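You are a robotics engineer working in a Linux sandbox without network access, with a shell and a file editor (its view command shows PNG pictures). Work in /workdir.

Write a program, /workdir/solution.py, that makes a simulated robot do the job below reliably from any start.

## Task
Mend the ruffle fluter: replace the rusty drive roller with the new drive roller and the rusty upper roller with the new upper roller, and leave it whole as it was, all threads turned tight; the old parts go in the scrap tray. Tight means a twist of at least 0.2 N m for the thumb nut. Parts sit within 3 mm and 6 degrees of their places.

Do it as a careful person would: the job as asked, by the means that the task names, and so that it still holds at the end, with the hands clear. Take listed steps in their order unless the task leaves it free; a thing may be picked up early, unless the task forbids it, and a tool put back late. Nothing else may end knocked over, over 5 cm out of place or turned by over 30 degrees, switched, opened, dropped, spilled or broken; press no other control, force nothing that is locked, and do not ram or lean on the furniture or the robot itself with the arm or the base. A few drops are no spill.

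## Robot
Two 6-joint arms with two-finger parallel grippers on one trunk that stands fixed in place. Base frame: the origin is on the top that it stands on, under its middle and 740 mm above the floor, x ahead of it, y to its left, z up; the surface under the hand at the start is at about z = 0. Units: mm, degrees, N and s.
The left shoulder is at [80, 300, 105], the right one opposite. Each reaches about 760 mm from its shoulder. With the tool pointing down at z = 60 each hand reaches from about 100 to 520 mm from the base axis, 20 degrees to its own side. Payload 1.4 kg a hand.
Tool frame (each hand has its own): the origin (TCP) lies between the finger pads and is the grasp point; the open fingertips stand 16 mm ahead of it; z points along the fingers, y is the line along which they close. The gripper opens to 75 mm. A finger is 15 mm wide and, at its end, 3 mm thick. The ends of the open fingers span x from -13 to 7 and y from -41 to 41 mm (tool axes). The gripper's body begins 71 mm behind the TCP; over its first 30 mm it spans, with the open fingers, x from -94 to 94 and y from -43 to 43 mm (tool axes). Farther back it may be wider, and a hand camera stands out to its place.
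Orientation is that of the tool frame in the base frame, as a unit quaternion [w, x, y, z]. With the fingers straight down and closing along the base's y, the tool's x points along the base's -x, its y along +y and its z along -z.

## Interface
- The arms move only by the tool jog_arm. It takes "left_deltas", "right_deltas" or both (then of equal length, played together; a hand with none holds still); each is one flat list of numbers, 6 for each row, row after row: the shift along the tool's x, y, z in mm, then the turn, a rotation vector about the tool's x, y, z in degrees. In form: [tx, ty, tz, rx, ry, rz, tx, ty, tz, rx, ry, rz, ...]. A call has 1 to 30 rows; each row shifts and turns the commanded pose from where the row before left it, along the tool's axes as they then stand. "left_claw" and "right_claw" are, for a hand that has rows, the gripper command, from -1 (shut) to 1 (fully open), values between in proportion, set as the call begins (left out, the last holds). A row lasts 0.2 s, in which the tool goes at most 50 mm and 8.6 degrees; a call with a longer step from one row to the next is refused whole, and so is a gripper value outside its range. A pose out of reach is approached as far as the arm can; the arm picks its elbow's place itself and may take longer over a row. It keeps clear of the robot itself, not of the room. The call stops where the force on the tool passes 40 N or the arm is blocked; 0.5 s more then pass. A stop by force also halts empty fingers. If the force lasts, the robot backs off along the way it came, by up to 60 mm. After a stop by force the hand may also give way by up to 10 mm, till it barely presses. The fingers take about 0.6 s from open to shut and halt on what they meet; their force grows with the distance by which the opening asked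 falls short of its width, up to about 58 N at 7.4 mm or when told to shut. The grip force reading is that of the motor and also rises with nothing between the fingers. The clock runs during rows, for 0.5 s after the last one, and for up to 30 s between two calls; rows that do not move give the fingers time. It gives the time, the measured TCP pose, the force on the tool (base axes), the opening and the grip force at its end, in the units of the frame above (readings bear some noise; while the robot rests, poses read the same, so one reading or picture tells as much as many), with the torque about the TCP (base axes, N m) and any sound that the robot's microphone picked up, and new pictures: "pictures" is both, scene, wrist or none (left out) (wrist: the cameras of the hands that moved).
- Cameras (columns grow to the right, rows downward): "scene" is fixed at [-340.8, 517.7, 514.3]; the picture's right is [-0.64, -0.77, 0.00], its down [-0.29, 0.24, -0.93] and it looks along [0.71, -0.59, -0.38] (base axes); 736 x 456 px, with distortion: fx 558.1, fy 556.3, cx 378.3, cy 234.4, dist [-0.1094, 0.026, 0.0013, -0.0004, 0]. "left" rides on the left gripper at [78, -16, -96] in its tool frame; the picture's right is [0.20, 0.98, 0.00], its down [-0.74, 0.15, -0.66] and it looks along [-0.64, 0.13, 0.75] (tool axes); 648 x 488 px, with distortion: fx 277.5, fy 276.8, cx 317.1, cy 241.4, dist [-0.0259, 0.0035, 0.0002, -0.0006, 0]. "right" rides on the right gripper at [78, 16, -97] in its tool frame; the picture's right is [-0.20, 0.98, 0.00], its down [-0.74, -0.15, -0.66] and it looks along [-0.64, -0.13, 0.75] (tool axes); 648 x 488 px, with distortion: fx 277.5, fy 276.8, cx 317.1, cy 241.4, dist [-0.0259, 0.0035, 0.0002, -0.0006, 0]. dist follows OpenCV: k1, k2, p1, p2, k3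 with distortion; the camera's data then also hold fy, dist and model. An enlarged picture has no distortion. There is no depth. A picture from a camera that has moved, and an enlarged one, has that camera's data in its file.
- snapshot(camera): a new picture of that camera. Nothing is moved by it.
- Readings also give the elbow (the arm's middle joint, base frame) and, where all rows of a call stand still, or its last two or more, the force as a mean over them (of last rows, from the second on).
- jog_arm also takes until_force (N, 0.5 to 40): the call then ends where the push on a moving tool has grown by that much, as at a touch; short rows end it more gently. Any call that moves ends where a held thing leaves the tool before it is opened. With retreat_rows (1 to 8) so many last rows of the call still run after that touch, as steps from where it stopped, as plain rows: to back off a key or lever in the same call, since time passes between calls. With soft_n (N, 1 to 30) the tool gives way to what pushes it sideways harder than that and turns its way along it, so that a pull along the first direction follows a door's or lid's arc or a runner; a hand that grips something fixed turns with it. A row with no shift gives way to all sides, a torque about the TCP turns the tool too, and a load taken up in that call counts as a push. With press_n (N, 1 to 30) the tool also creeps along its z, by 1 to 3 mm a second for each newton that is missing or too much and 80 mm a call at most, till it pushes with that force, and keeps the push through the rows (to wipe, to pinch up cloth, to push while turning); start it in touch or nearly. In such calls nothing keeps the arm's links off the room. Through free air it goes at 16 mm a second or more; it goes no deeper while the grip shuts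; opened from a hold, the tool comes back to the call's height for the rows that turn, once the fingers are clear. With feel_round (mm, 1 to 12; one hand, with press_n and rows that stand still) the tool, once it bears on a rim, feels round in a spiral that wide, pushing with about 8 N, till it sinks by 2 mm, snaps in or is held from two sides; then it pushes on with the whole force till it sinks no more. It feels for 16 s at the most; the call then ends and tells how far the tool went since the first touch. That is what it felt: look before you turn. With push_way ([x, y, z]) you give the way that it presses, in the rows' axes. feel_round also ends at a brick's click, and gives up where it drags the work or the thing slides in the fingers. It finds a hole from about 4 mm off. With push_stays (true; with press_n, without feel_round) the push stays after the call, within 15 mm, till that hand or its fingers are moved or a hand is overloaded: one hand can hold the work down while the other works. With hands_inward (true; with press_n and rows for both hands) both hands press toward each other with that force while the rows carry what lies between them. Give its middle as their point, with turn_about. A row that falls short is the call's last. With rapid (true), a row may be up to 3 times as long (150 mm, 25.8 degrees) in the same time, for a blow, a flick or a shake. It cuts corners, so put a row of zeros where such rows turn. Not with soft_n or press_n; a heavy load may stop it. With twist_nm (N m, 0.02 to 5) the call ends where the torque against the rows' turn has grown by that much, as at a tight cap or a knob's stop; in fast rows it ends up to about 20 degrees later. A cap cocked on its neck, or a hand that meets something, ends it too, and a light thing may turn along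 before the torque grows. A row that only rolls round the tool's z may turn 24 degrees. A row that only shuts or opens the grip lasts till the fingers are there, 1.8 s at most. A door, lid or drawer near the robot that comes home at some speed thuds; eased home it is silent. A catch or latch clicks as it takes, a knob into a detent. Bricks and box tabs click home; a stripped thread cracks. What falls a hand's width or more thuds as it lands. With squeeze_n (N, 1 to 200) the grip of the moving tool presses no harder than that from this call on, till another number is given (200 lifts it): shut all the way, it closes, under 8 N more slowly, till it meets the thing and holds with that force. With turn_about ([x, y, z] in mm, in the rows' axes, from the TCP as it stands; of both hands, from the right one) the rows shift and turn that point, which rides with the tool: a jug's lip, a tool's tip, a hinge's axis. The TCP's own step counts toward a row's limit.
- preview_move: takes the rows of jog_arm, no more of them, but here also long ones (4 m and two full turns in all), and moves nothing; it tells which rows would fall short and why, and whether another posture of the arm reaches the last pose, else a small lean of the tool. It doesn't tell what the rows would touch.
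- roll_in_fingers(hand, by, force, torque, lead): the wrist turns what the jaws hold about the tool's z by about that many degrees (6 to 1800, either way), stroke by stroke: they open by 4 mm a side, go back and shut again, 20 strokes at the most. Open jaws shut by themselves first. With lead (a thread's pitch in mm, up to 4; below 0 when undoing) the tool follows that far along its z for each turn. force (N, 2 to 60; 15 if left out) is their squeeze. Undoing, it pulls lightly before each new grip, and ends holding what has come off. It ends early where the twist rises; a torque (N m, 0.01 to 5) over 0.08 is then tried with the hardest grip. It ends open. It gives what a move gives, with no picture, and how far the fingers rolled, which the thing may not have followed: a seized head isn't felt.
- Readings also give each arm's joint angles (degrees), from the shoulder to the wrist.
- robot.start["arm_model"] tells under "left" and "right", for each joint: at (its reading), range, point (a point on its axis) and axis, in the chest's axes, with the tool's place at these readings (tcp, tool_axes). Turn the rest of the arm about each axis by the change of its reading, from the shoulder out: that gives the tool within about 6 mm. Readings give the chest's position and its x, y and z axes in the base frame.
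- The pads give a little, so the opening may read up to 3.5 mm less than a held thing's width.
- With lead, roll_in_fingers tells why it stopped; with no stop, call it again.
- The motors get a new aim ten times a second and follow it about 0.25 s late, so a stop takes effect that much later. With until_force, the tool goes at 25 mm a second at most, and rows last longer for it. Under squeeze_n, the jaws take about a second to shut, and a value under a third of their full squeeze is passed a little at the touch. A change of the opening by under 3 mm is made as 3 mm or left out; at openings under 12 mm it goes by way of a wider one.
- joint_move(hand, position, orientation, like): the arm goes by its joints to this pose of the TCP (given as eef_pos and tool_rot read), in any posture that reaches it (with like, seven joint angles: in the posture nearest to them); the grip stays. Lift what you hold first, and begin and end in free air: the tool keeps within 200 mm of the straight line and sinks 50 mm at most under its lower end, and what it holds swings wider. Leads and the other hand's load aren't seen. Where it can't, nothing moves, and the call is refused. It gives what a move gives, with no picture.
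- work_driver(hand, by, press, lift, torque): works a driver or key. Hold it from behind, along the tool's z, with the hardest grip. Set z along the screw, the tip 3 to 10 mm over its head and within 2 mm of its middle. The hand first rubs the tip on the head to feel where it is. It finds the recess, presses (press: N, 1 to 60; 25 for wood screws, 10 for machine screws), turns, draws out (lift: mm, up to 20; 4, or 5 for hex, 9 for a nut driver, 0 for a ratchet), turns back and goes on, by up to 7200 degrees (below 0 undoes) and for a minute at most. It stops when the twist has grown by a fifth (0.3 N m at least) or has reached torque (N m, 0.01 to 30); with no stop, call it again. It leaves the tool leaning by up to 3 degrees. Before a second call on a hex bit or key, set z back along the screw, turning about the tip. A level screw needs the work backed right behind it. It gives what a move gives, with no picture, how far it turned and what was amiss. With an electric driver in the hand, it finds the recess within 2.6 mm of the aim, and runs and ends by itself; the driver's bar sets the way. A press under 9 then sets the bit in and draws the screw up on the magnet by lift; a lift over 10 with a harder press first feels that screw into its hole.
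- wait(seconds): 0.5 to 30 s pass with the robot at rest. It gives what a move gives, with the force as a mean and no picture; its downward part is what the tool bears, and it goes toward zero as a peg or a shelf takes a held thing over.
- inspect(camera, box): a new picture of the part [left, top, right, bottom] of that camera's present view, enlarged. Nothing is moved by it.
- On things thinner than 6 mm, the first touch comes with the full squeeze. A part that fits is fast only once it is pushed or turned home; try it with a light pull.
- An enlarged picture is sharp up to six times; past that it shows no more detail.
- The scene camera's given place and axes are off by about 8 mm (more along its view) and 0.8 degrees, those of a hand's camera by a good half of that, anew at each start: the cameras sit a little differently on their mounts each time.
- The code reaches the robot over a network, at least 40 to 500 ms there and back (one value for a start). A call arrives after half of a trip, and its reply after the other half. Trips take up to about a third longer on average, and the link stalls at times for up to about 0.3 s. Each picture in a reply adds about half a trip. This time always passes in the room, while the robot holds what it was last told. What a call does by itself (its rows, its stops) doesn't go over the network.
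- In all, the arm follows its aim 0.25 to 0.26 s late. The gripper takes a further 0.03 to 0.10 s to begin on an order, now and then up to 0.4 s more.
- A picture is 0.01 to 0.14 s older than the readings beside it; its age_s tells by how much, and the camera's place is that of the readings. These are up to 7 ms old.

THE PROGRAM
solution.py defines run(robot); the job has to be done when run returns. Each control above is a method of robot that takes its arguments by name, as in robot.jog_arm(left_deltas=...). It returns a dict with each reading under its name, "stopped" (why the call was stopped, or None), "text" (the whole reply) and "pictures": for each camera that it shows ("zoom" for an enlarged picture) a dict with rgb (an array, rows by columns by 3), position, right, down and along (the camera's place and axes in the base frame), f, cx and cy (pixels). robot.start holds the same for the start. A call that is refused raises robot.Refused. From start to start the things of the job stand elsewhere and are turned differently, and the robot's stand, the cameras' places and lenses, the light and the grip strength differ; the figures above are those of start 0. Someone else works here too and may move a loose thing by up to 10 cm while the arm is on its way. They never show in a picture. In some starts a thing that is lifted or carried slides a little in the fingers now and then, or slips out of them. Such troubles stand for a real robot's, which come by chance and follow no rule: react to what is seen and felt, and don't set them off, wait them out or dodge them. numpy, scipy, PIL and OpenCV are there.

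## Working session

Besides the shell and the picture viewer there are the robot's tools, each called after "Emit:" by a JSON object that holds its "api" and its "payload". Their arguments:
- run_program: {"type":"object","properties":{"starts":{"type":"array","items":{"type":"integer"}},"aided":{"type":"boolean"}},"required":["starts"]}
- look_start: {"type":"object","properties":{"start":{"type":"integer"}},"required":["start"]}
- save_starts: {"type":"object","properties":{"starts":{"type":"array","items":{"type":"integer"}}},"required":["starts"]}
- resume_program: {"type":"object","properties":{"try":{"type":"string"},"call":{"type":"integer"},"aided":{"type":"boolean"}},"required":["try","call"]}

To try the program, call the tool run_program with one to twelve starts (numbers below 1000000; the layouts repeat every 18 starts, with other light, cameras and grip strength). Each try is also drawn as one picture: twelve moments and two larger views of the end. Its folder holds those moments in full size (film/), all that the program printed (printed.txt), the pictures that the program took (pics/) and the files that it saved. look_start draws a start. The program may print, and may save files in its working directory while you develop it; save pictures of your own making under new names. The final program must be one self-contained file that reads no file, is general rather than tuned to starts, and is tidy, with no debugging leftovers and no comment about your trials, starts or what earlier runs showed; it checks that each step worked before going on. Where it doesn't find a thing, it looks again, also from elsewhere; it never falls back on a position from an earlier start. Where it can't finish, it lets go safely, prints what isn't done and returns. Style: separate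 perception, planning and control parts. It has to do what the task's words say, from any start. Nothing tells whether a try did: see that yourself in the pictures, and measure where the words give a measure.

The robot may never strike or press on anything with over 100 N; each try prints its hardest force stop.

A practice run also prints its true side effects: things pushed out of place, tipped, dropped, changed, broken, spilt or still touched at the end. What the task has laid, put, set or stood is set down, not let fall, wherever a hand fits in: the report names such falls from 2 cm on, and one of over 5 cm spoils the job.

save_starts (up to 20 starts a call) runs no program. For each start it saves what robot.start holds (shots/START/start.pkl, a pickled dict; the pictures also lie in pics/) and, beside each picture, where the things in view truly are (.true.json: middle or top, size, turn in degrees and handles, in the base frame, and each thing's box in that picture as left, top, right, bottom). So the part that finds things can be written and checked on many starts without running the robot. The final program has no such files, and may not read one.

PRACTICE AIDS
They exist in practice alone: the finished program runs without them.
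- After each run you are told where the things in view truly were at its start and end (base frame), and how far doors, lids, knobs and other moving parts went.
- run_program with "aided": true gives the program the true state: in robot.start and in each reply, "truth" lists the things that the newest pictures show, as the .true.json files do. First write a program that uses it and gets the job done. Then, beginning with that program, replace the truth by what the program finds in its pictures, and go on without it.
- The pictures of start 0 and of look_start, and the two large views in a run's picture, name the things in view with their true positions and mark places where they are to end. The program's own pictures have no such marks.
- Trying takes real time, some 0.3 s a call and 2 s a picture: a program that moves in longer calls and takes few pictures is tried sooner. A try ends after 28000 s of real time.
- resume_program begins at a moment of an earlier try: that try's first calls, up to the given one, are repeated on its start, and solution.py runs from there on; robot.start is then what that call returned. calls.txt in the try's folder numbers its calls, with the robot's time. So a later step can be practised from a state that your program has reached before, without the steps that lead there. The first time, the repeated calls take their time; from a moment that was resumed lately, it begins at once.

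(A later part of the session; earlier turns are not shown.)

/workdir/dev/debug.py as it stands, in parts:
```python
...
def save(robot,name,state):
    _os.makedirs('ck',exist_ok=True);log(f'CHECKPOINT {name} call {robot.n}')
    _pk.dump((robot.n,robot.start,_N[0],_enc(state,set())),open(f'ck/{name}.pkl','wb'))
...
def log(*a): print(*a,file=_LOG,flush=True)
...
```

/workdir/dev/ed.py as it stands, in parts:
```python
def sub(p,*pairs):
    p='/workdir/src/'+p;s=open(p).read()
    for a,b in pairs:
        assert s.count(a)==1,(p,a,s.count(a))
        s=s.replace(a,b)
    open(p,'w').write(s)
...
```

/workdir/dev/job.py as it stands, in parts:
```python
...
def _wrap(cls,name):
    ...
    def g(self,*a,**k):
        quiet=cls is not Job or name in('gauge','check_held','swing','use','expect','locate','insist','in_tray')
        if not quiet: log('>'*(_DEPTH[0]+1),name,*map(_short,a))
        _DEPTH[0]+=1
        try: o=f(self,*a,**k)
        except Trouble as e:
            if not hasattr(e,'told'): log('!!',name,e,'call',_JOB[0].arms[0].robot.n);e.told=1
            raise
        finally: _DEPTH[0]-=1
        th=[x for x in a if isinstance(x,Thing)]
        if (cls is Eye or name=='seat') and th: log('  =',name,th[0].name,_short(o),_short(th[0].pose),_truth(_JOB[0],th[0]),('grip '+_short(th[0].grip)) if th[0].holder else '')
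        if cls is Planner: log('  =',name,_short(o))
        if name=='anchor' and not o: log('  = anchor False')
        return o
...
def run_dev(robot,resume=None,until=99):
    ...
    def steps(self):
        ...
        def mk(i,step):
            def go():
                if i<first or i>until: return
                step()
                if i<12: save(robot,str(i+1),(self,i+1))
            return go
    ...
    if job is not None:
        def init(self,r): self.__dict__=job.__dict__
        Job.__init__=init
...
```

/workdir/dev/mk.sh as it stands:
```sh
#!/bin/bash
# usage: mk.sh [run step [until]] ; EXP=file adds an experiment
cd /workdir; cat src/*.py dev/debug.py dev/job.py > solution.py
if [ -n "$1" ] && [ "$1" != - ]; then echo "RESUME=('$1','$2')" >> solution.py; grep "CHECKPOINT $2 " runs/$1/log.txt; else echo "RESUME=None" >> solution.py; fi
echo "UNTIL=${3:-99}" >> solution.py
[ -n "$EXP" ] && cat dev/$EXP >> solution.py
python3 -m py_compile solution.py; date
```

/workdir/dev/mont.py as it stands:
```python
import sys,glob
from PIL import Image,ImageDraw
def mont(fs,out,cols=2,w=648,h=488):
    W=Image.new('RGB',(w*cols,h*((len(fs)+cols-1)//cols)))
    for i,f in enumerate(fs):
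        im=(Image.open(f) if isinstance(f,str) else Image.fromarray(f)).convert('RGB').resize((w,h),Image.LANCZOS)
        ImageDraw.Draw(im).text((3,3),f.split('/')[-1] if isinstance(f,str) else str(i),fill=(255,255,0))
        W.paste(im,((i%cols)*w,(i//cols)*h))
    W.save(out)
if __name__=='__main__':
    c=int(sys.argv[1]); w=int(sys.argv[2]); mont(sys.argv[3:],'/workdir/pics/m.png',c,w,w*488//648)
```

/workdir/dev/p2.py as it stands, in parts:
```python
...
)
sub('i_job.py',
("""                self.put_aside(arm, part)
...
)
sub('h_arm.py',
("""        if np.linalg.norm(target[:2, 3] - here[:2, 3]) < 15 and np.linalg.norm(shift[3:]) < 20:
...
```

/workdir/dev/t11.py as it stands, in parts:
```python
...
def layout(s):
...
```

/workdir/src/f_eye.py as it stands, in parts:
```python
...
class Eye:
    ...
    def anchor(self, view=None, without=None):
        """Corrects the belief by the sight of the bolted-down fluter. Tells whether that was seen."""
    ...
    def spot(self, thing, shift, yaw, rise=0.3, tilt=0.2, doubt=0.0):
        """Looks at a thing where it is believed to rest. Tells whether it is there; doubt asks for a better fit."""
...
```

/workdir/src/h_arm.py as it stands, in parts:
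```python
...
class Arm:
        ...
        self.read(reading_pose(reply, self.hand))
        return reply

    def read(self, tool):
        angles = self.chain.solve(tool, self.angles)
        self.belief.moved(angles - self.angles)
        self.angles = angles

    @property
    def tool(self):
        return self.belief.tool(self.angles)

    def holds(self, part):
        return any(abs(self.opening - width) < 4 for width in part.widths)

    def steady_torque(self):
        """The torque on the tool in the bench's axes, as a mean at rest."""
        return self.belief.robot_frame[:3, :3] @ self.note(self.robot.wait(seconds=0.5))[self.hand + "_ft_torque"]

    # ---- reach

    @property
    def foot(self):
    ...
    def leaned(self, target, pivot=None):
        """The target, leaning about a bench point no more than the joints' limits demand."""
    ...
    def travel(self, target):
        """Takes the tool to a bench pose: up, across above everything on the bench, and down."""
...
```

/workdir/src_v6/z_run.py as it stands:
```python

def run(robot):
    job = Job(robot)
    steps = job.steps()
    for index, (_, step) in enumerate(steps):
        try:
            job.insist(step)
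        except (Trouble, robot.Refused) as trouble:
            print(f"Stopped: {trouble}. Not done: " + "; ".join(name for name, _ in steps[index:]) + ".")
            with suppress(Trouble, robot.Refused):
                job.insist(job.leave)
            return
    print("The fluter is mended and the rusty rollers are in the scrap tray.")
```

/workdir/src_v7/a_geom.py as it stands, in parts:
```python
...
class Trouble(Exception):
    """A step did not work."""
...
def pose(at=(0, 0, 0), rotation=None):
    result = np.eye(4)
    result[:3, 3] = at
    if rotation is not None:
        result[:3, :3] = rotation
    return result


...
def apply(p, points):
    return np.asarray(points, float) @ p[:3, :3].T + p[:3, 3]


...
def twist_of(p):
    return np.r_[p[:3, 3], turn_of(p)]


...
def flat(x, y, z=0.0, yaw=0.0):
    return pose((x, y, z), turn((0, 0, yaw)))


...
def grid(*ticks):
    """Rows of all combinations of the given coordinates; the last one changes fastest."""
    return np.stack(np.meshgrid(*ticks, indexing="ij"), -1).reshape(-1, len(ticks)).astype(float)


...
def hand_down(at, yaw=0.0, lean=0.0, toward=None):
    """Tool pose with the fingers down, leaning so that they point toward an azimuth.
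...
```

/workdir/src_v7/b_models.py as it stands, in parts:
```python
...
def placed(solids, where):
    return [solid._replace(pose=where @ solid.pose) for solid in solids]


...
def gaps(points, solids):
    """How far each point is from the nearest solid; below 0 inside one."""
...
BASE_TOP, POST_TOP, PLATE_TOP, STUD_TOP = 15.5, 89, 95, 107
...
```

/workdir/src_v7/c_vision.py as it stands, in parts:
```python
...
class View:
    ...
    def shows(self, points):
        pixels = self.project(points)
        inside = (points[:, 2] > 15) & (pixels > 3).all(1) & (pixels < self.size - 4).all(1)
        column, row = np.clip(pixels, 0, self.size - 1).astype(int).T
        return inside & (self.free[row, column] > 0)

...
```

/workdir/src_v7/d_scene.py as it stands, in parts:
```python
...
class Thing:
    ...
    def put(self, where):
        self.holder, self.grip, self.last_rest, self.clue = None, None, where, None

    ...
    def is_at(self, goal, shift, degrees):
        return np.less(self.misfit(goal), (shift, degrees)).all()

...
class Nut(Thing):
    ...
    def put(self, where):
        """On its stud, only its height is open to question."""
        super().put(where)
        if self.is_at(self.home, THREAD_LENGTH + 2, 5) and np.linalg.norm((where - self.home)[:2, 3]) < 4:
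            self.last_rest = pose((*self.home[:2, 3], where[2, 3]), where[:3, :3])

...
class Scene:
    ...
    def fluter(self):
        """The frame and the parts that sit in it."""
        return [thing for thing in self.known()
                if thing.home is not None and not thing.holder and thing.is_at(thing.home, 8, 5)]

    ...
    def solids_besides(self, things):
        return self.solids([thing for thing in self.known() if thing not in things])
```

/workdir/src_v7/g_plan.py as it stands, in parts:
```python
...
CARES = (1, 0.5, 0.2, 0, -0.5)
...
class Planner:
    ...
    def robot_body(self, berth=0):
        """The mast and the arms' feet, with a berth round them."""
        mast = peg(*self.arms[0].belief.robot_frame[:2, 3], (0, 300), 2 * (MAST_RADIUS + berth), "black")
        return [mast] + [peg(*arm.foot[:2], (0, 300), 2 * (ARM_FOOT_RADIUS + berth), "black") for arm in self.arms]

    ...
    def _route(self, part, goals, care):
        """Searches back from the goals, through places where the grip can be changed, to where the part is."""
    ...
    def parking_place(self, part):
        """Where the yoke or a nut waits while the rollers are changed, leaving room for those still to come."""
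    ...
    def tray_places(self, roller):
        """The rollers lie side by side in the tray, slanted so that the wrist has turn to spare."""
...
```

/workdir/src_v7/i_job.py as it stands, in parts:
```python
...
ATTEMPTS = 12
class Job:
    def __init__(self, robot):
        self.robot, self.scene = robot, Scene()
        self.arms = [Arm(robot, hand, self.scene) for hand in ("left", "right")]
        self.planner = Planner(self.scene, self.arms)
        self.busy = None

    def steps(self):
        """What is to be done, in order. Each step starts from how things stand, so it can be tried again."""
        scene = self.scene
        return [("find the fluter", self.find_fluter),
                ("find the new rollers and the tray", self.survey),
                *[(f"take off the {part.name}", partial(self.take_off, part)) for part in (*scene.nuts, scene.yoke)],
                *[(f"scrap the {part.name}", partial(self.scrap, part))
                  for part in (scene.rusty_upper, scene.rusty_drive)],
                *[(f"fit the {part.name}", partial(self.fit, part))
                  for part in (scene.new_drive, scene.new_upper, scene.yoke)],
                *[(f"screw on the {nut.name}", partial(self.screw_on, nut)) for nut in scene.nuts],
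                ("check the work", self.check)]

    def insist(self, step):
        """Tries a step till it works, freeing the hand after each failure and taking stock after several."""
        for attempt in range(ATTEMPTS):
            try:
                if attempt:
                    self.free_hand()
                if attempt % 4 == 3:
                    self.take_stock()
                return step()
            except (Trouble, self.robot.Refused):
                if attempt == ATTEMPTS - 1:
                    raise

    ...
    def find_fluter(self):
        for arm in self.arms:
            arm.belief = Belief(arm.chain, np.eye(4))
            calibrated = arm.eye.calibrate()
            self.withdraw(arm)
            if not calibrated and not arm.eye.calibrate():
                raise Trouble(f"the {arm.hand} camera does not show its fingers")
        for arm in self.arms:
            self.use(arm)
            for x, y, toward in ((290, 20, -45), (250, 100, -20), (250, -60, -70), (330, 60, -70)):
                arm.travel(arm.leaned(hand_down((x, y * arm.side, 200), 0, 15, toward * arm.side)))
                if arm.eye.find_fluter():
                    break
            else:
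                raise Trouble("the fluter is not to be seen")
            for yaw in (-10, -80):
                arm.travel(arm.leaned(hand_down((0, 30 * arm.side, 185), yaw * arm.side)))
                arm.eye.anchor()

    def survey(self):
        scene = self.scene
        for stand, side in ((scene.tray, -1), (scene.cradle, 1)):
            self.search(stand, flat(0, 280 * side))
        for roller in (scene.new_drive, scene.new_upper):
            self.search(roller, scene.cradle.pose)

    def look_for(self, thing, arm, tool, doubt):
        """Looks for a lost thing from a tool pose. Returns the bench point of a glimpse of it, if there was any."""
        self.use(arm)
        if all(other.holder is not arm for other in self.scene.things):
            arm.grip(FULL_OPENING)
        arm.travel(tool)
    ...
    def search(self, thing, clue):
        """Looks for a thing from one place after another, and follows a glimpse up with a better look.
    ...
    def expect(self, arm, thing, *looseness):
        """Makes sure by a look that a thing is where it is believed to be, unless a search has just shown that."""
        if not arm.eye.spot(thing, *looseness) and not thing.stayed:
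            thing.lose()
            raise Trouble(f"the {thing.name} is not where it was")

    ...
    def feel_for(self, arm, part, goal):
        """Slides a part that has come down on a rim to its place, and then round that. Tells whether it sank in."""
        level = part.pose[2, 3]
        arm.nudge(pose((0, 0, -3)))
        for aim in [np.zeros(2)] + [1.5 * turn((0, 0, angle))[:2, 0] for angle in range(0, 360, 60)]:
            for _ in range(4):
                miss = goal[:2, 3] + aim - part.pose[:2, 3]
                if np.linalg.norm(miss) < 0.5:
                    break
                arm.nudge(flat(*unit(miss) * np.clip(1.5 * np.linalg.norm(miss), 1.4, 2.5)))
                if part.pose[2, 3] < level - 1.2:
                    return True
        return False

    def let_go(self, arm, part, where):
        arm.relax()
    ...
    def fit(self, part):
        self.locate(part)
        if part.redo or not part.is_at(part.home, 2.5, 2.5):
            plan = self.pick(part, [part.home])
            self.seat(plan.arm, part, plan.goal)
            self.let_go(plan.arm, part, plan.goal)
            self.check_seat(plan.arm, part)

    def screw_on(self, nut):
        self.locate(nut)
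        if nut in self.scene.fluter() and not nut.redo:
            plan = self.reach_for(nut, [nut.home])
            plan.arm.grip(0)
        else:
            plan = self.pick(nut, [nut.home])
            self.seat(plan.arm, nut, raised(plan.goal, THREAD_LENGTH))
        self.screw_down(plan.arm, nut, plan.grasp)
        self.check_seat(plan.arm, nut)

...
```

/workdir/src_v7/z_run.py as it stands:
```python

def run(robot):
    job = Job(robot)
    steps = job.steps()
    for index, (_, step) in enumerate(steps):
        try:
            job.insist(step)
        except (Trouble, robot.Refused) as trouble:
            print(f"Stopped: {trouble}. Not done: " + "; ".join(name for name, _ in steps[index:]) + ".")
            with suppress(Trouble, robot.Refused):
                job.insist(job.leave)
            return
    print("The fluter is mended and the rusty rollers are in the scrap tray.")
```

```bash
cd /workdir/dev; cat > /tmp/e.py <<'E'
from ed import *
sub('h_arm.py',('''    def holds(self, part):
''','''    @property
    def strain(self):
        """How far to the side of the tool its command lies."""
        return np.linalg.norm((self.belief.tool(self.command) - self.tool)[:2, 3])

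    def holds(self, part):
'''))
sub('i_job.py',('''                if part.pose[2, 3] < level - 1.2:
                    return True
''','''                if part.pose[2, 3] < level - 1.2:
                    return True
                if arm.strain > 24:
                    return False
'''),
('''            for yaw in (-10, -80):
                arm.travel(arm.leaned(hand_down((0, 30 * arm.side, 185), yaw * arm.side)))
                arm.eye.anchor()
''','''            for yaw in (-10, -80):
                self.overlook(arm, yaw)
                arm.eye.anchor()

    def overlook(self, arm, yaw=-10):
        """Takes a hand to where its camera shows the whole fluter."""
        arm.travel(arm.leaned(hand_down((0, 30 * arm.side, 185), yaw * arm.side)))
'''),
('''        arm.eye.anchor()
        if not arm.eye.spot(part, 1, 0.5, 1.0, 0.7):
            self.search(part, part.pose)
        if not part.is_at(part.home, 2.5, 2.5):
            part.askew = part.redo = True
            raise Trouble(f"the {part.name} does not sit in its place")
''','''        arm.eye.anchor()
        if not arm.eye.spot(part, 1, 0.5, 1.0, 0.7):
            self.search(part, part.pose)
        if not part.is_at(part.home, 2.5, 2.5) or isinstance(part, Yoke) and self.hangs(arm, part):
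            part.askew = part.redo = True
            raise Trouble(f"the {part.name} does not sit in its place")

    def hangs(self, arm, yoke):
        """Whether the yoke has caught part way down a stud, which only a look from farther off shows."""
        self.overlook(arm)
        arm.eye.anchor(without=yoke)
        self.expect(arm, yoke, 1, 0.5, 2.5, 2)
        return yoke.pose[2, 3] > POST_TOP + 1.6
'''))
sub('i_job.py',('''            except (Trouble, self.robot.Refused):
                if attempt == ATTEMPTS - 1:''','''            except (Trouble, self.robot.Refused):
                if attempt == ATTEMPTS - 1:'''))
E
PYTHONPATH=. python3 /tmp/e.py; sed -n 1,30p ../src/a_geom.py; cat t40.py; cat lib.py; cat x8.py
```

```text
"""Mends the ruffle fluter: both rusty rollers go to the scrap tray, the new ones take their places.

Lengths are in mm and angles in degrees. Poses are 4x4 matrices. The bench frame is that of the
bolted-down fluter: origin under its middle, y along the rollers (the knob at -y), z up.
"""
from collections import namedtuple
from contextlib import suppress
from functools import lru_cache, partial
from itertools import islice

import cv2
import numpy as np
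from scipy.optimize import least_squares
from scipy.spatial.transform import Rotation


class Trouble(Exception):
    """A step did not work."""


# ================================================================ geometry

def turn(degrees):
    """Rotation matrix of a rotation vector."""
    return cv2.Rodrigues(np.radians(np.asarray(degrees, float)))[0]


def turn_of(matrix):
    """Rotation vector of a rotation matrix or a pose."""
    return np.degrees(Rotation.from_matrix(matrix[:3, :3]).as_rotvec())
from t11 import *
from multiprocessing import Pool
def case(k):
    rng=np.random.default_rng(k);s=rng.integers(18);J,S,o=layout(s);P=J.planner
    for th in(*S.nuts,S.yoke): th.put(P.parking_place(th))
    name=['rusty_upper','rusty_drive','new_drive','new_upper','yoke'][k%5];th=getattr(S,name)
    if name!='rusty_upper': S.rusty_upper.put(P.tray_places(S.rusty_upper)[0])
    if k%5>1: S.rusty_drive.put(P.tray_places(S.rusty_drive)[0])
    if k%5>2: S.new_drive.put(S.new_drive.home)
    if k%5>3: S.new_upper.put(S.new_upper.home)
    while 1:
        y=rng.uniform(-200,0) if k%5<2 else rng.uniform(0,200) if k%5<4 else rng.uniform(-80,80)
        w=flat(rng.uniform(-130,110 if k%5<4 else 0),y,0,rng.uniform(0,360))@th.ways_to_lie()[0]
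        if gaps(apply(w,grid((-14,14),range(-85,86,5),8 if name=='yoke' else 0)),S.solids_besides([th])+P.robot_body()).min()>0: break
    th.put(w);t=time.time();g=P.tray_places(th) if k%5<2 else [th.home]
    for care in CARES:
        p=P._route(th,g,care)
        if p: break
    return name,(care if p else 'FAIL'),p and p.final,s,twist_of(w)[[0,1,5]].round(),round(time.time()-t)
if __name__=='__main__':
    R_=Pool(8).map(case,range(200))
    from collections import Counter
    print(Counter((r[1],r[2]) for r in R_))
    for r in R_:
        if r[1] in('FAIL',-.5): print(r)
import glob,pickle,sys
sys.path.insert(0,'/workdir/dev')
for _f in sorted(glob.glob('/workdir/src/[a-y]_*.py')): exec(compile(open(_f).read(),_f,'exec'))
np.set_printoptions(suppress=True,linewidth=200,precision=2)
from mont import mont
def overlay(view,edges,k=1,col=(0,255,255),im=None,gamma=1):
    if im is None: im=cv2.resize(((view.rgb/255.)**gamma*255).astype(np.uint8),None,fx=k,fy=k,interpolation=cv2.INTER_CUBIC)
    for p in edges.pixels: cv2.circle(im,tuple(((p+.5)*k*8-4).astype(int)),8,col,-1,cv2.LINE_AA,3)
    return im
def reading(r,h):
    w,x,y,z=r[h+'_tool_rot'];return pose(r[h+'_eef_pos'],Rotation.from_quat([x,y,z,w]).as_matrix())
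def calib(pic,r,h):
    v=View(pic);nom=inverse(camera_pose(pic))@reading(r,h);op=r[h+'_opening']
    A=adjoint(inverse(nom));m=match(v,lambda T:finger_edges(v,T,op),nom,A@spread(4,4,4,.3,.3,.3)@A.T)
    return v,nom,m
def recs(run):
    return {int(f[-8:-4]):pickle.load(open(f,'rb')) for f in sorted(glob.glob(f'/workdir/runs/{run}/rec/*.pkl'))}
def pic_of(o):
    p=dict(next(iter(o['pictures'].values())));p['rgb']=cv2.imdecode(p['rgb'],1);return p
def view_of(rgb,f,c,free=None):
    v=object.__new__(View);v.rgb=rgb;v.focal=f;v.centre=c;v.size=np.array(rgb.shape[1::-1]);v.free=np.ones(rgb.shape[:2],np.uint8) if free is None else free;v._blurred={};v.tint=(0,0);return v
def wire(v,solids,im=None,col=(255,255,0),k=1):
    if im is None: im=cv2.resize(v.rgb,None,fx=k,fy=k,interpolation=cv2.INTER_CUBIC)
    P=np.vstack([outline(s,1.5)[:,0] for s in solids]);P=P[v.shows(P)];d,_=cast(solids,P);P=P[d>1-.6/P[:,2]]
    for p in v.project(P): cv2.circle(im,tuple(((p+.5)*k*8-4).astype(int)),6,col,-1,cv2.LINE_AA,3)
    return im
def load_fit(run,n):
    d=pickle.load(open(f'/workdir/runs/{run}/fits/{n:03d}.pkl','rb'))
    v=view_of(cv2.imdecode(d['png'],1),d['f'],d['c'],cv2.imdecode(d['free'],0))
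    return v,[Solid(*s) for s in d['args'][0]],[Solid(*s) for s in d['args'][1]],d['prior'],d['cov'],Match(*d['found'])
PLAN=[[(4,'drop',.55),(8,'drop',.6)],[(4,'drop',0),(7,'drop',0)],[(5,'drop',0),(9,'drop',.6)],[(6,'drop',.5),(10,'drop',1)],
[(7,'drop',.6),(11,'drop',.7)],[(8,'drop',1),(3,'drop',0)],[(9,'drop',1),(2,'drop',.1)],[(7,'drop',1),(5,'drop',.55)],
[(7,'move','cradle',(-50,-60,20)),(5,'move','tray',(50,-50,10)),(9,'move','yoke',(-30,80,25))],[(6,'drop',0),(8,'drop',0)],
[(7,'move','new_drive',(-80,-40,20)),(8,'drop',.8),(6,'move','tray',(-60,50,-10))],[(6,'drop',.25),(11,'drop',1)]]

# ---- fault injection: (step index, kind, argument)
def _claim():
    for i in range(100):
        try: _os.close(_os.open(f'/workdir/dev/claims/{i}',_os.O_CREAT|_os.O_EXCL));return i
        except FileExistsError: pass
_FAULTS=PLAN[_claim()%len(PLAN)];log('FAULTS',_FAULTS)
_ARMED=[None];_STEP=[-1];_FAULTS=list(_FAULTS)
_insist=Job.insist
def insist(self,step):
    _STEP[0]+=1
    for f in [f for f in _FAULTS if f[0]==_STEP[0] and f[1]=='move']:
        _FAULTS.remove(f);th=getattr(self.scene,f[2]);log('!! INJECT',f)
        self.scene.update(th,flat(*f[3][:2])@th.pose@flat(0,0,0,f[3][2]))
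    return _insist(self,step)
Job.insist=insist
_hover=Job.hover
def hover(self,arm,part,where):
    for f in [f for f in _FAULTS if f[0]==_STEP[0] and f[1]=='drop'][:1]:
        _FAULTS.remove(f);self.use(arm);_ARMED[0]=f[2]
    return _hover(self,arm,part,where)
Job.hover=hover
_follow=Arm.follow
def follow(self,path,**k):
    if _ARMED[0] is None: return _follow(self,path,**k)
    n=int(round(_ARMED[0]*len(path)));log('!! INJECT drop',_ARMED[0],n,len(path));_ARMED[0]=None
    if n: _follow(self,path[:n],**k)
    self.grip(min(75,self.opening+22));self.robot.wait(seconds=1.5);self.grip(0)
    return 'slipped' if self.opening<EMPTY_OPENING else _follow(self,path[n:] or path[-1:],**k)
Arm.follow=follow
```

```bash
cd /workdir/dev; cat > /tmp/e.py <<'E'
from ed import *
sub('i_job.py',
('''        if not part.is_at(part.home, 2.5, 2.5) or isinstance(part, Yoke) and self.hangs(arm, part):
''','''        if not part.is_at(part.home, 2.5, 2.5):
'''),
('''
    def hangs(self, arm, yoke):
        """Whether the yoke has caught part way down a stud, which only a look from farther off shows."""
        self.overlook(arm)
        arm.eye.anchor(without=yoke)
        self.expect(arm, yoke, 1, 0.5, 2.5, 2)
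        return yoke.pose[2, 3] > POST_TOP + 1.6
''',''),
('''    def screw_on(self, nut):
''','''    def fit_yoke(self):
        """The yoke may catch part way down a stud, which only a look from the side shows."""
        yoke = self.scene.yoke
        self.fit(yoke)
        self.overlook(self.busy)
        self.busy.eye.anchor(without=yoke)
        self.expect(self.busy, yoke, 1, 0.5, 2.5, 2)
        if yoke.pose[2, 3] > POST_TOP + 1.6:
            yoke.askew = yoke.redo = True
            raise Trouble("the yoke hangs on a stud")

    def screw_on(self, nut):
'''),
('''                *[(f"fit the {part.name}", partial(self.fit, part))
                  for part in (scene.new_drive, scene.new_upper, scene.yoke)],
''','''                *[(f"fit the {part.name}", partial(self.fit, part)) for part in (scene.new_drive, scene.new_upper)],
                ("fit the yoke", self.fit_yoke),
'''),
('''        self.busy = None

    def steps''','''        self.busy = None
        # A ValueError comes of a fit or a solution that has degenerated.
        self.setbacks = (Trouble, robot.Refused, ValueError)

    def steps'''),
('''            except (Trouble, self.robot.Refused):
''','''            except self.setbacks:
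'''))
sub('z_run.py',('except (Trouble, robot.Refused) as','except job.setbacks as'),('suppress(Trouble, robot.Refused)','suppress(*job.setbacks)'))
E
PYTHONPATH=. python3 /tmp/e.py
python3 - <<'E'
s=open('/workdir/dev/job.py').read()
s=s.replace("def init(self,r): self.__dict__=job.__dict__","def init(self,r): self.__dict__=job.__dict__;self.setbacks=(Trouble,r.Refused)")
s=s.replace("if i<12: save(robot,str(i+1),(self,i+1))","if i<12: sb=self.setbacks;self.setbacks=None;save(robot,str(i+1),(self,i+1));self.setbacks=sb")
s=s.replace("        except Trouble as e:\n            if not hasattr(e,'told'): log('!!',name,e,","        except (Trouble,ValueError) as e:\n            if not hasattr(e,'told'): log('!!',name,repr(e) if isinstance(e,ValueError) else e,")
open('/workdir/dev/job.py','w').write(s)
E
cat t11.py; grep -n "CHECKPOINT" ../runs/032_start93/log.txt | tail -2; tail -25 ../runs/032_start93/log.txt | W=170 ./lg.sh
```

```text
from lib import *
import time,json
class R: start=pickle.load(open('/workdir/shots/0/start.pkl','rb'))
def layout(s):
    T={}
    for f in glob.glob(f'/workdir/shots/{s}/**/*.true.json',recursive=True):
        for t in (lambda d:d if isinstance(d,list) else d['things'])(json.load(open(f))):
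            if 'centre' in t:T[t['name']]=t
    o=np.array(T['fluter yoke']['centre'])*(1,1,0);J=Job(R);S=J.scene
    for A in J.arms: A.belief=Belief(A.chain,flat(*o))
    c=T['roller cradle'];S.cradle.put(flat(*(c['centre']-o)[:2],0,c['yaw']+90));S.tray.put(flat(0,-290))
    S.new_drive.put(S.cradle.pose@flat(-40,0,35));S.new_upper.put(S.cradle.pose@flat(40,0,35))
    return J,S,o
if __name__=='__main__':
  for s in range(18):
    J,S,o=layout(s);P=J.planner;out=[];t=time.time()
    def do(th,g):
        for lee in CARES:
            p=P._route(th,g,lee)
            if p: break
        else: out.append('FAIL');th.put(g[0]);return
        th.put(p.goal);out.append(f"{p.arm.hand[0]}{angle_between(p.grasp[:3,2],-np.eye(3)[2]):.0f}"+(f'L{lee}' if lee!=1 else '')+('' if p.final else 'VIA')+(str((g[0][:2,3]+o[:2]).astype(int).tolist()) if g[0][2,3]==0 else ''))
    for th in(*S.nuts,S.yoke): do(th,[P.parking_place(th)])
    for th in(S.rusty_upper,S.rusty_drive): do(th,P.tray_places(th))
    for th in(S.new_drive,S.new_upper,S.yoke,*S.nuts): do(th,[th.home])
    print(s,o[:2],*out,round(time.time()-t,1))
567:CHECKPOINT 8 call 348
611:CHECKPOINT 9 call 372
  = spot yoke False [-120.0, 18.2, 0.1, 0.0, -0.0, 0.0]  err[96.0, -4.8, 0.1] tilt0 
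!! expect the yoke is not where it was call 376
>> free_hand
  #377 t800.9 { (1, [1.7, -2.3, -4.5, 0.9, 0.1, -0.1])} -> p[184.2, -12.6, 69.4] F[0.6, 0.2, -0.2] M[0.0, 0.01, -0.05] op35.5 g0.1  
  #378 t802.5 {'right_claw': 0.01,  } -> p[183.8, -12.5, 69.4] F[0.0, -0.3, -0.6] M[-0.02, 0.06, -0.03] op38.6 g0.1  
  #379 t804.4 { (4, [-9.1, -3.2, -64.5, 0.2, -0.4, -0.0])} -> p[184.0, -15.0, 127.2] F[-0.3, -1.9, -3.0] M[0.07, 0.01, -0.03] op38.6 g0.0  
>> fit yoke
>>>> search yoke [-120.0, 18.2, 0.1, 0.0, -0.0, 0.0]
>>>>> look_for yoke right [-118.2, -20.0, 190.0, -95.8, 144.3, 6.7] 0.2
  #380 t805.7 {'right_claw': 1.0,  } -> p[183.9, -14.8, 128.2] F[-1.0, 0.0, -1.8] M[0.04, 0.01, -0.01] op74.6 g0.1  
  #381 t808.3 { (8, [27.4, -13.1, -65.1, 2.9, -3.6, 23.1])} -> p[187.5, -50.8, 193.2] F[2.2, 3.8, 2.0] M[0.0, 0.06, 0.04] op74.6 g0.0  
  fit152 score 0.71 n695 f278 d[ 4.   0.4 -0.9 -0.1 -0.4 -0.4] sd[0.2 0.1 0.3 0.1 0.1 0.1] 1.4s
  fit153 score 0.00 n273 f514 d[0. 0. 0. 0. 0. 0.] sd[12.1 12.1  0.5  0.2  0.2  8. ] 1.0s
  fit154 score 0.00 n273 f514 d[0. 0. 0. 0. 0. 0.] sd[12.1 12.1  0.5  0.2  0.2  8. ] 1.4s
  fit155 score 0.21 n177 f483 d[59.5 -0.1  0.1  0.   0.   1.7] sd[ 0.8 12.1  0.4  0.2  0.2  0.9] 1.7s
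  fit156 score 0.64 n209 f515 d[ -1.6 -48.9  -0.   -0.    0.   -0.2] sd[0.2 0.5 0.5 0.2 0.2 0.1] 1.2s
  fit157 score 0.51 n208 f515 d[-1.9  5.9  2.2  6.   1.2  1.9] sd[0.3 1.1 1.4 0.7 0.6 0.2] 1.0s
  fit158 score 0.61 n211 f515 d[0.  5.4 0.1 1.4 1.2 1.6] sd[0.3 0.9 1.1 0.7 0.5 0.2] 1.4s
  fit159 score 0.50 n196 f515 d[-1.2 -3.8 -1.4 -8.   3.4 -0.1] sd[0.3 1.2 1.6 0.8 0.8 0.1] 0.7s
  fit160 score 0.35 n168 f515 d[ -0.6 -20.    4.1  -3.8   0.5   0. ] sd[0.5 1.5 1.8 1.9 1.  0.3] 2.2s
  fit161 score 0.62 n204 f515 d[-2.1  1.1 -5.3  3.3  1.6 -1.3] sd[0.6 0.7 2.5 1.1 0.6 0.2] 2.6s
  fit162 score 0.61 n211 f515 d[-0.3  0.8 -1.4  0.4 -0.  -0.1] sd[0.4 1.1 1.7 0.8 0.5 0.2] 2.1s
  fit163 score 0.62 n204 f515 d[-0.3  4.7 -6.5 -0.2 -2.9 -0.1] sd[0.3 0.6 1.5 0.6 0.5 0.1] 1.5s
  fit164 score 0.61 n205 f515 d[-0.7  1.1 -2.7  1.  -0.  -0.3] sd[0.6 0.8 2.5 1.1 0.6 0.3] 0.8s
  = sight yoke [-218.4, 26.0, 12.0] [-120.0, 18.2, 0.1, 0.0, -0.0, 0.0]  err[96.0, -4.8, 0.1] tilt0 
```

```bash
cd /workdir/dev; cat > t49.py <<'E'
from t11 import *
from multiprocessing import Pool
def case(k):
    rng=np.random.default_rng(k);s=[0,1,4,5,6,7,10,16][k%8];J,S,o=layout(s);P=J.planner
    for th in(*S.nuts,S.yoke): th.put(P.parking_place(th))
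    S.rusty_upper.put(P.tray_places(S.rusty_upper)[0]);S.rusty_drive.put(P.tray_places(S.rusty_drive)[0])
    S.new_drive.put(S.new_drive.home);S.new_upper.put(S.new_upper.home)
    i=(k//8)%4;th=[S.yoke,S.yoke,*S.nuts][i]
    if i>1: S.yoke.put(S.yoke.home)
    if i>2: S.nuts[0].put(S.nuts[0].home)
    while 1:
        a=rng.uniform(0,2*np.pi);d=rng.uniform(50,100)
        w=flat(d*np.cos(a),d*np.sin(a))@th.pose@flat(0,0,0,rng.uniform(-30,30))
        pts=np.vstack([apply(x.pose,grid(*np.linspace(-x.half,x.half,6).T)) for x in placed(th.solids,w)])
        if gaps(pts,S.solids_besides([th])+P.robot_body()).min()>3: break
    th.put(w);t=time.time();g=[th.home]
    for care in CARES:
        p=P._route(th,g,care)
        if p: break
    return th.name,(care if p else 'FAIL'),p and p.final,s,(twist_of(w)[[0,1,5]]+o).round(),round(time.time()-t)
if __name__=='__main__':
    R_=Pool(2).map(case,range(320))
    from collections import Counter
    print(Counter((r[0][-4:],r[1],r[2]) for r in R_))
    for r in R_:
        if r[1] in('FAIL',-.5): print(r)
E
time python3 t49.py; cat tr.py
```

```text
import pickle,sys,glob
run,name,a,b=sys.argv[1],sys.argv[2],int(sys.argv[3]),int(sys.argv[4])
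for n in range(a,b+1):
    try: f,kw,o=pickle.load(open(f'/workdir/runs/{run}/rec/{n:04d}.pkl','rb'))
    except FileNotFoundError: continue
    if f!='jog_arm': continue
    h='left' if 'left_deltas' in kw else 'right'
    print(n,len(kw[h+'_deltas'])//6,kw.get(h+'_claw',''),o[h+'_eef_pos'],o[h+'_joint angles'][-1],o[h+'_opening'],[{k:v for k,v in t.items() if k not in('name','size','box','boxes','handles')} for t in o.get('truth',[]) if name in t['name']][:int(sys.argv[5]) if len(sys.argv)>5 else 1])multiprocessing.pool.RemoteTraceback: 
"""
Traceback (most recent call last):
  File "/workdir/dev/t49.py", line 4, in case
    rng=np.random.default_rng(k);s=[0,1,4,5,6,7,10,16][k%8];J,S,o=layout(s);P=J.planner
                                                                  ~~~~~~^^^
  File "/workdir/dev/t11.py", line 9, in layout
    o=np.array(T['fluter yoke']['centre'])*(1,1,0);J=Job(R);S=J.scene
                                                     ~~~^^^
  File "/workdir/src/i_job.py", line 17, in __init__
    self.setbacks = (Trouble, robot.Refused, ValueError)
                              ^^^^^^^^^^^^^
AttributeError: type object 'R' has no attribute 'Refused'
"""

The above exception was the direct cause of the following exception:

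Traceback (most recent call last):
  File "/workdir/dev/t49.py", line 22, in <module>
    R_=Pool(2).map(case,range(320))
AttributeError: type object 'R' has no attribute 'Refused'

real	0m1.032s
user	0m1.261s
sys	0m0.149s
```

```bash
cd /workdir/dev; sed -i "s/^class R: start=/class R: Refused=KeyError;start=/" t11.py; time python3 t49.py; for r in ../runs/0{27,28,29,30,31,32}*; do grep -h -m3 "= spot.*False" $r/log.txt | sed -e "s/^/${r: -2}/" | grep -E "err\[-?[0-9]{2}|, -?[0-9]{2}\.[0-9], -?[0-9.]*\] tilt" | grep -E "yoke|nut|cradle|tray|roller" | head -1| sed -e 's/= spot//; s/False//' | cut -c1-120; done | tail -40
```

```text
Counter({(' nut', 1, True): 144, ('yoke', 1, True): 135, (' nut', 1, False): 15, ('yoke', 1, False): 9, ('yoke', 0.5, True): 4, ('yoke', 'FAIL', None): 3, ('yoke', 0.2, True): 3, ('yoke', 0.5, False): 2, ('yoke', 0.2, False): 2, ('yoke', -0.5, True): 1, (' nut', 0.5, True): 1, ('yoke', 0, False): 1})
('yoke', -0.5, True, 16, array([ 116., -126.,   10.]), 1)
('yoke', 'FAIL', None, 10, array([76., 67.,  1.]), 1)
('yoke', 'FAIL', None, 16, array([75.,  1.,  0.]), 1)
('yoke', 'FAIL', None, 7, array([ 65., -18.,   7.]), 1)
34   left thumb nut  [-21.0, 74.0, 101.0, -0.0, 0.0, 0.0]  err[-7.0, 12.0, -0.0] tilt41 
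43   new upper roller  [22.6, 346.6, 13.8, 0.0, 0.0, 34.7]  err[21.6, 35.6, -21.2] tilt90 
45   scrap tray  [-59.9, -247.2, 0.2, -0.6, 0.0, -10.2]  err[-59.8, 43.0, 0.2] tilt0 
50   scrap tray  [49.3, -341.0, 0.6, -0.1, 0.3, 9.6]  err[49.4, -51.0, 0.6] tilt0 
53   right thumb nut  [21.0, -74.0, 100.7, 0.0, 0.0, -0.1]  err[42.0, -148.0, 5.7] tilt0 
61   right thumb nut  [-131.7, -115.0, -0.1, -0.0, -0.0, 30.0]  err[-26.7, -50.0, 3.9] tilt90 
54   right thumb nut  [-100.6, -80.1, -0.0, 0.0, -0.0, 45.0]  err[47.4, 12.9, 6.0] tilt74 
61   right thumb nut  [-120.0, 84.6, 25.8, -77.0, 100.4, 64.0]  err[-3.0, 12.0, 7.6] tilt74 
55   scrap tray  [-62.0, -242.2, -0.1, -0.8, 0.3, -9.9]  err[-61.9, 48.0, -0.1] tilt0 
58   scrap tray  [48.9, -341.7, 0.4, 0.0, 0.1, 9.6]  err[48.9, -51.7, 0.4] tilt0 
69   new upper roller  [50.7, 70.6, 192.0, -7.7, -2.1, 11.1]  err[-96.3, -57.4, 178.0] tilt90 
72   left thumb nut  [-21.0, 74.0, 100.8, 0.0, 0.0, 59.7]  err[16.0, -77.0, 96.8] tilt149 
74   left thumb nut  [-139.1, -70.9, 25.8, -58.0, -100.4, -19.1]  err[-17.0, 12.0, 7.6] tilt74 
75   right thumb nut  [-119.8, -109.5, -0.0, 0.0, -0.0, 45.0]  err[67.2, 6.5, 4.0] tilt90 
83   scrap tray  [49.9, -342.1, 0.4, -0.1, 0.3, 10.0]  err[50.0, -52.0, 0.4] tilt0 
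84   scrap tray  [-60.3, -247.5, 0.6, -0.4, 0.2, -10.4]  err[-60.2, 42.5, 0.6] tilt0 
85   new drive roller  [-6.8, 87.8, 133.1, 7.7, 7.8, 90.9]  err[-20.5, -53.0, 61.5] tilt67 
93   yoke  [-120.0, 18.2, 0.1, 0.0, -0.0, 0.0]  err[96.0, -4.8, 0.1] tilt0 
real	6m3.661s
user	11m30.816s
sys	0m0.544s
```

```bash
cd /workdir/dev; cat > x9.py <<'E'
_load=load
def load(*a):
    j,f=_load(*a);return j,f-1
E
EXP=x9.py ./mk.sh 032_start88 10
```

```text
CHECKPOINT 10 call 366
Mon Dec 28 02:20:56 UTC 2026
```

Emit:
{"api": "resume_program", "payload": {"try": "032_start88", "call": 366, "aided": true}}

```text
start 88: the program ran to its end; ended at 1114 s after 288 calls; force stops 0; side effects: none; picture: runs/034_start88/film.png
truly, at the start (base frame, mm): new drive roller middle [243.0, 156.0, 35.0], turned -145.0 degrees; new upper roller middle [302.0, 210.0, 35.0], turned -145.0 degrees; fluter yoke middle [260.0, -100.0, 101.0], turned -90.0 degrees; thumb nut middle [239.0, -26.0, 112.0], turned -90.0 degrees; thumb nut middle [281.0, -174.0, 112.0], turned -90.0 degrees; rusty drive roller middle [260.0, -110.0, 52.0], turned 179.0 degrees; rusty upper roller middle [260.0, -100.0, 80.0], turned -177.0 degrees; scrap tray top [260.0, -390.0, 4.0], turned -90.0 degrees; roller cradle middle [269.0, 187.0, 19.0], turned -55.0 degrees; scrap tray middle [260.0, -390.0, 15.0], turned -90.0 degrees; fabric remnant middle [295.0, 510.0, 15.0], turned -88.0 degrees; fabric remnant middle [575.0, 510.0, 15.0], turned -91.0 degrees; leaflet middle [538.0, 2.0, 133.0], turned -87.0 degrees; fabric remnant middle [295.0, -710.0, 15.0], turned -93.0 degrees
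truly, at the end (base frame, mm): new drive roller middle [260.0, -109.0, 52.0], turned 180.0 degrees; new upper roller middle [260.0, -99.0, 80.0], turned 180.0 degrees; fluter yoke middle [260.0, -100.0, 101.0], turned -90.0 degrees; thumb nut middle [239.0, -26.0, 112.0], turned -122.0 degrees; thumb nut middle [281.0, -174.0, 112.0], turned -119.0 degrees; rusty drive roller middle [230.0, -387.0, 22.0], turned 178.0 degrees; rusty upper roller middle [293.0, -395.0, 18.0], turned 164.0 degrees; scrap tray top [260.0, -390.0, 4.0], turned -90.0 degrees; scrap tray middle [260.0, -390.0, 15.0], turned -90.0 degrees; fabric remnant middle [295.0, 510.0, 15.0], turned -88.0 degrees; roller cradle middle [269.0, 187.0, 19.0], turned -55.0 degrees; fabric remnant middle [295.0, -710.0, 15.0], turned -93.0 degrees; fabric remnant middle [575.0, 510.0, 15.0], turned -91.0 degrees
The fluter is mended and the rusty rollers are in the scrap tray.
```

```bash
cd /workdir/dev; grep -E "^(>|!!|  = (spot|seat) yoke)" ../runs/034_start88/log.txt | head -24 | cut -c1-150; ./mk.sh 032_start93 9
```

```text
>> fit_yoke
>>> fit yoke
>>> overlook right
  = spot yoke True [-0.1, -1.5, 92.1, -1.0, 0.1, -0.1]  err[-0.0, -1.3, 0.1] tilt2 
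!! fit_yoke the yoke hangs on a stud call 369
>> free_hand
>> fit_yoke
>>> fit yoke
>>>> pick yoke ([0.0, 0.0, 89.0, 0.0, 0.0, 0.0])
>>>>> reach_for yoke ([0.0, 0.0, 89.0, 0.0, 0.0, 0.0])
  = spot yoke True [0.1, -0.5, 91.8, -1.2, -0.5, -0.3]  err[-0.0, -0.2, -0.2] tilt2 
  = spot yoke True [0.6, -0.5, 91.8, -1.3, -1.5, -0.6]  err[0.3, -0.2, -0.2] tilt2 
>>>>> lift right yoke
>>>> seat right yoke [0.0, 0.0, 89.0, 0.0, 0.0, 0.0]
>>>>> hover right yoke [0.0, 0.0, 134.0, 0.0, 0.0, 0.0]
>>>>> lower_in right yoke [0.0, 0.0, 89.0, 0.0, 0.0, 0.0]
>>>>>> lower right yoke [0.0, 0.0, 89.0, 0.0, 0.0, 0.0]
  = seat yoke None [-0.2, 1.0, 88.0, 0.2, -0.2, -0.0]  err[-0.3, 0.9, -1.0] tilt0 grip [1.8, -0.6, 24.1, 124.7, -124.4, -6.7]
>>>> let_go right yoke [0.0, 0.0, 89.0, 0.0, 0.0, 0.0]
>>>> check_seat right yoke
  = spot yoke True [0.5, 0.2, 88.5, 0.7, -0.6, 0.1]  err[0.3, -1.0, -0.5] tilt0 
>>> overlook right
  = spot yoke True [0.1, -0.1, 88.9, 0.9, 0.0, -0.0]  err[0.1, -1.3, -0.1] tilt0 
>> screw_on left thumb nut
CHECKPOINT 9 call 372
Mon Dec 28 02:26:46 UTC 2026
```

Emit:
{"api": "resume_program", "payload": {"try": "032_start93", "call": 372, "aided": true}}

```text
start 93: the program ran to its end; ended at 1518 s after 341 calls; force stops 0; side effects: none; picture: runs/035_start93/film.png
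truly, at the start (base frame, mm): new drive roller middle [210.0, 189.0, 35.0], turned 174.0 degrees; new upper roller middle [290.0, 191.0, 35.0], turned 174.0 degrees; fluter yoke middle [310.0, -50.0, 101.0], turned -90.0 degrees; thumb nut middle [289.0, 24.0, 112.0], turned -90.0 degrees; rusty drive roller middle [310.0, -60.0, 52.0], turned 179.0 degrees; rusty upper roller middle [310.0, -50.0, 80.0], turned -177.0 degrees; scrap tray top [310.0, -340.0, 4.0], turned -90.0 degrees; scrap tray middle [310.0, -340.0, 15.0], turned -90.0 degrees; roller cradle middle [250.0, 195.0, 19.0], turned -96.0 degrees; leaflet middle [507.0, 78.0, 133.0], turned -89.0 degrees; fabric remnant middle [345.0, 560.0, 15.0], turned -88.0 degrees; fabric remnant middle [625.0, 560.0, 15.0], turned -91.0 degrees; fabric remnant middle [345.0, -660.0, 15.0], turned -93.0 degrees; fabric remnant middle [625.0, -660.0, 15.0], turned -87.0 degrees
truly, at the end (base frame, mm): new drive roller middle [310.0, -60.0, 52.0], turned 180.0 degrees; new upper roller middle [310.0, -49.0, 80.0], turned 180.0 degrees; fluter yoke middle [309.0, -50.0, 101.0], turned -90.0 degrees; thumb nut middle [289.0, 24.0, 112.0], turned -123.0 degrees; thumb nut middle [331.0, -124.0, 112.0], turned -120.0 degrees; rusty drive roller middle [286.0, -337.0, 22.0], turned 172.0 degrees; rusty upper roller middle [342.0, -349.0, 18.0], turned 165.0 degrees; scrap tray top [310.0, -340.0, 4.0], turned -90.0 degrees; scrap tray middle [310.0, -340.0, 15.0], turned -90.0 degrees; fabric remnant middle [345.0, 560.0, 15.0], turned -88.0 degrees; roller cradle middle [249.0, 195.0, 19.0], turned -96.0 degrees; fabric remnant middle [345.0, -660.0, 15.0], turned -93.0 degrees; notions box middle [80.0,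 622.0, 60.0], turned 0.0 degrees; notions box middle [80.0, -722.0, 60.0], turned -180.0 degrees; leaflet middle [507.0, 78.0, 133.0], turned -89.0 degrees; fabric remnant middle [625.0, 560.0, 15.0], turned -91.0 degrees
The fluter is mended and the rusty rollers are in the scrap tray.
```

```bash
cd /workdir/dev; grep -E "^(>+ (look_for|set_down|pick|seat)|!!|  = (sight|transfer))" ../runs/035_start93/log.txt | head -24 | cut -c1-170; python3 mont.py 3 520 $(ls ../runs/035_start93/fits/*.jpg | sed -n '1,30p' | awk 'NR%5==2')
```

```text
>>>> pick yoke ([0.0, 0.0, 89.0, 0.0, 0.0, 0.0])
  = transfer (right,[0.0, -0.5, 24.5, -124.7, 124.7, 5.4],36,[0.0, 0.0, 89.0, 0.0, 0.0, 0.0],True)
!! expect the yoke is not where it was call 376
>>>>>> look_for yoke right [-118.2, -20.0, 190.0, -95.8, 144.3, 6.7] 0.2
  = sight yoke [-218.4, 25.8, 12.0] [-120.0, 18.2, 0.1, 0.0, -0.0, 0.0]  err[96.0, -4.8, 0.1] tilt0 
>>>>>> look_for yoke right [-192.0, 112.1, 190.0, -138.8, 101.3, 12.2] 0.2
  = sight yoke None [-120.0, 18.2, 0.1, 0.0, -0.0, 0.0]  err[96.0, -4.8, 0.1] tilt0 
>>>>>> look_for yoke right [-89.8, -5.0, 190.0, -155.8, 77.5, 10.5] 0.2
  = sight yoke None [-120.0, 18.2, 0.1, 0.0, -0.0, 0.0]  err[96.0, -4.8, 0.1] tilt0 
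>>>>>> look_for yoke right [-153.6, -7.3, 190.0, -11.1, 171.2, 3.0] 0.1
  = sight yoke [-218.9, 24.5, 15.1] [-219.0, 24.1, 3.2, -1.9, 0.3, -6.8]  err[-2.9, 1.5, 3.2] tilt0 
>>>> pick yoke ([0.0, 0.0, 89.0, 0.0, 0.0, 0.0])
  = transfer (left,[-0.0, -1.6, 24.3, -119.3, -119.3, -15.7],36,[-140.0, 30.0, 0.0, -0.0, -0.0, 0.0],False)
>>>>> set_down left yoke [-140.0, 30.0, 0.0, -0.0, -0.0, 0.0]
>>>>>>> look_for yoke right [-134.3, -5.7, 190.0, -101.5, 140.5, 7.1] 0.2
  = sight yoke [-137.6, 35.8, 12.2] [-137.6, 36.0, 0.2, 0.0, -0.0, 0.3]  err[-0.6, 1.0, 0.2] tilt0 
  = transfer (right,[-0.0, -0.5, 24.5, -124.7, 124.7, 5.4],36,[0.0, 0.0, 89.0, 0.0, 0.0, 0.0],True)
>>>> seat right yoke [0.0, 0.0, 89.0, 0.0, 0.0, 0.0]
>>> pick left thumb nut ([-21.0, 74.0, 95.0, 0.0, 0.0, 0.0])
  = transfer (left,[-0.5, 0.5, 40.5, 66.7, 161.1, -3.5],45.5,[-21.0, 74.0, 95.0, -0.0, 0.0, 0.0],True)
>>> seat left left thumb nut [-21.0, 74.0, 101.0, -0.0, 0.0, 0.0]
>>> pick right thumb nut ([21.0, -74.0, 95.0, 0.0, 0.0, 0.0])
  = transfer (right,[-0.1, -0.1, 40.5, -45.8, 171.1, 1.2],45.5,[21.0, -74.0, 95.0, -0.0, 0.0, 0.0],True)
>>> seat right right thumb nut [21.0, -74.0, 101.0, -0.0, 0.0, 0.0]
```

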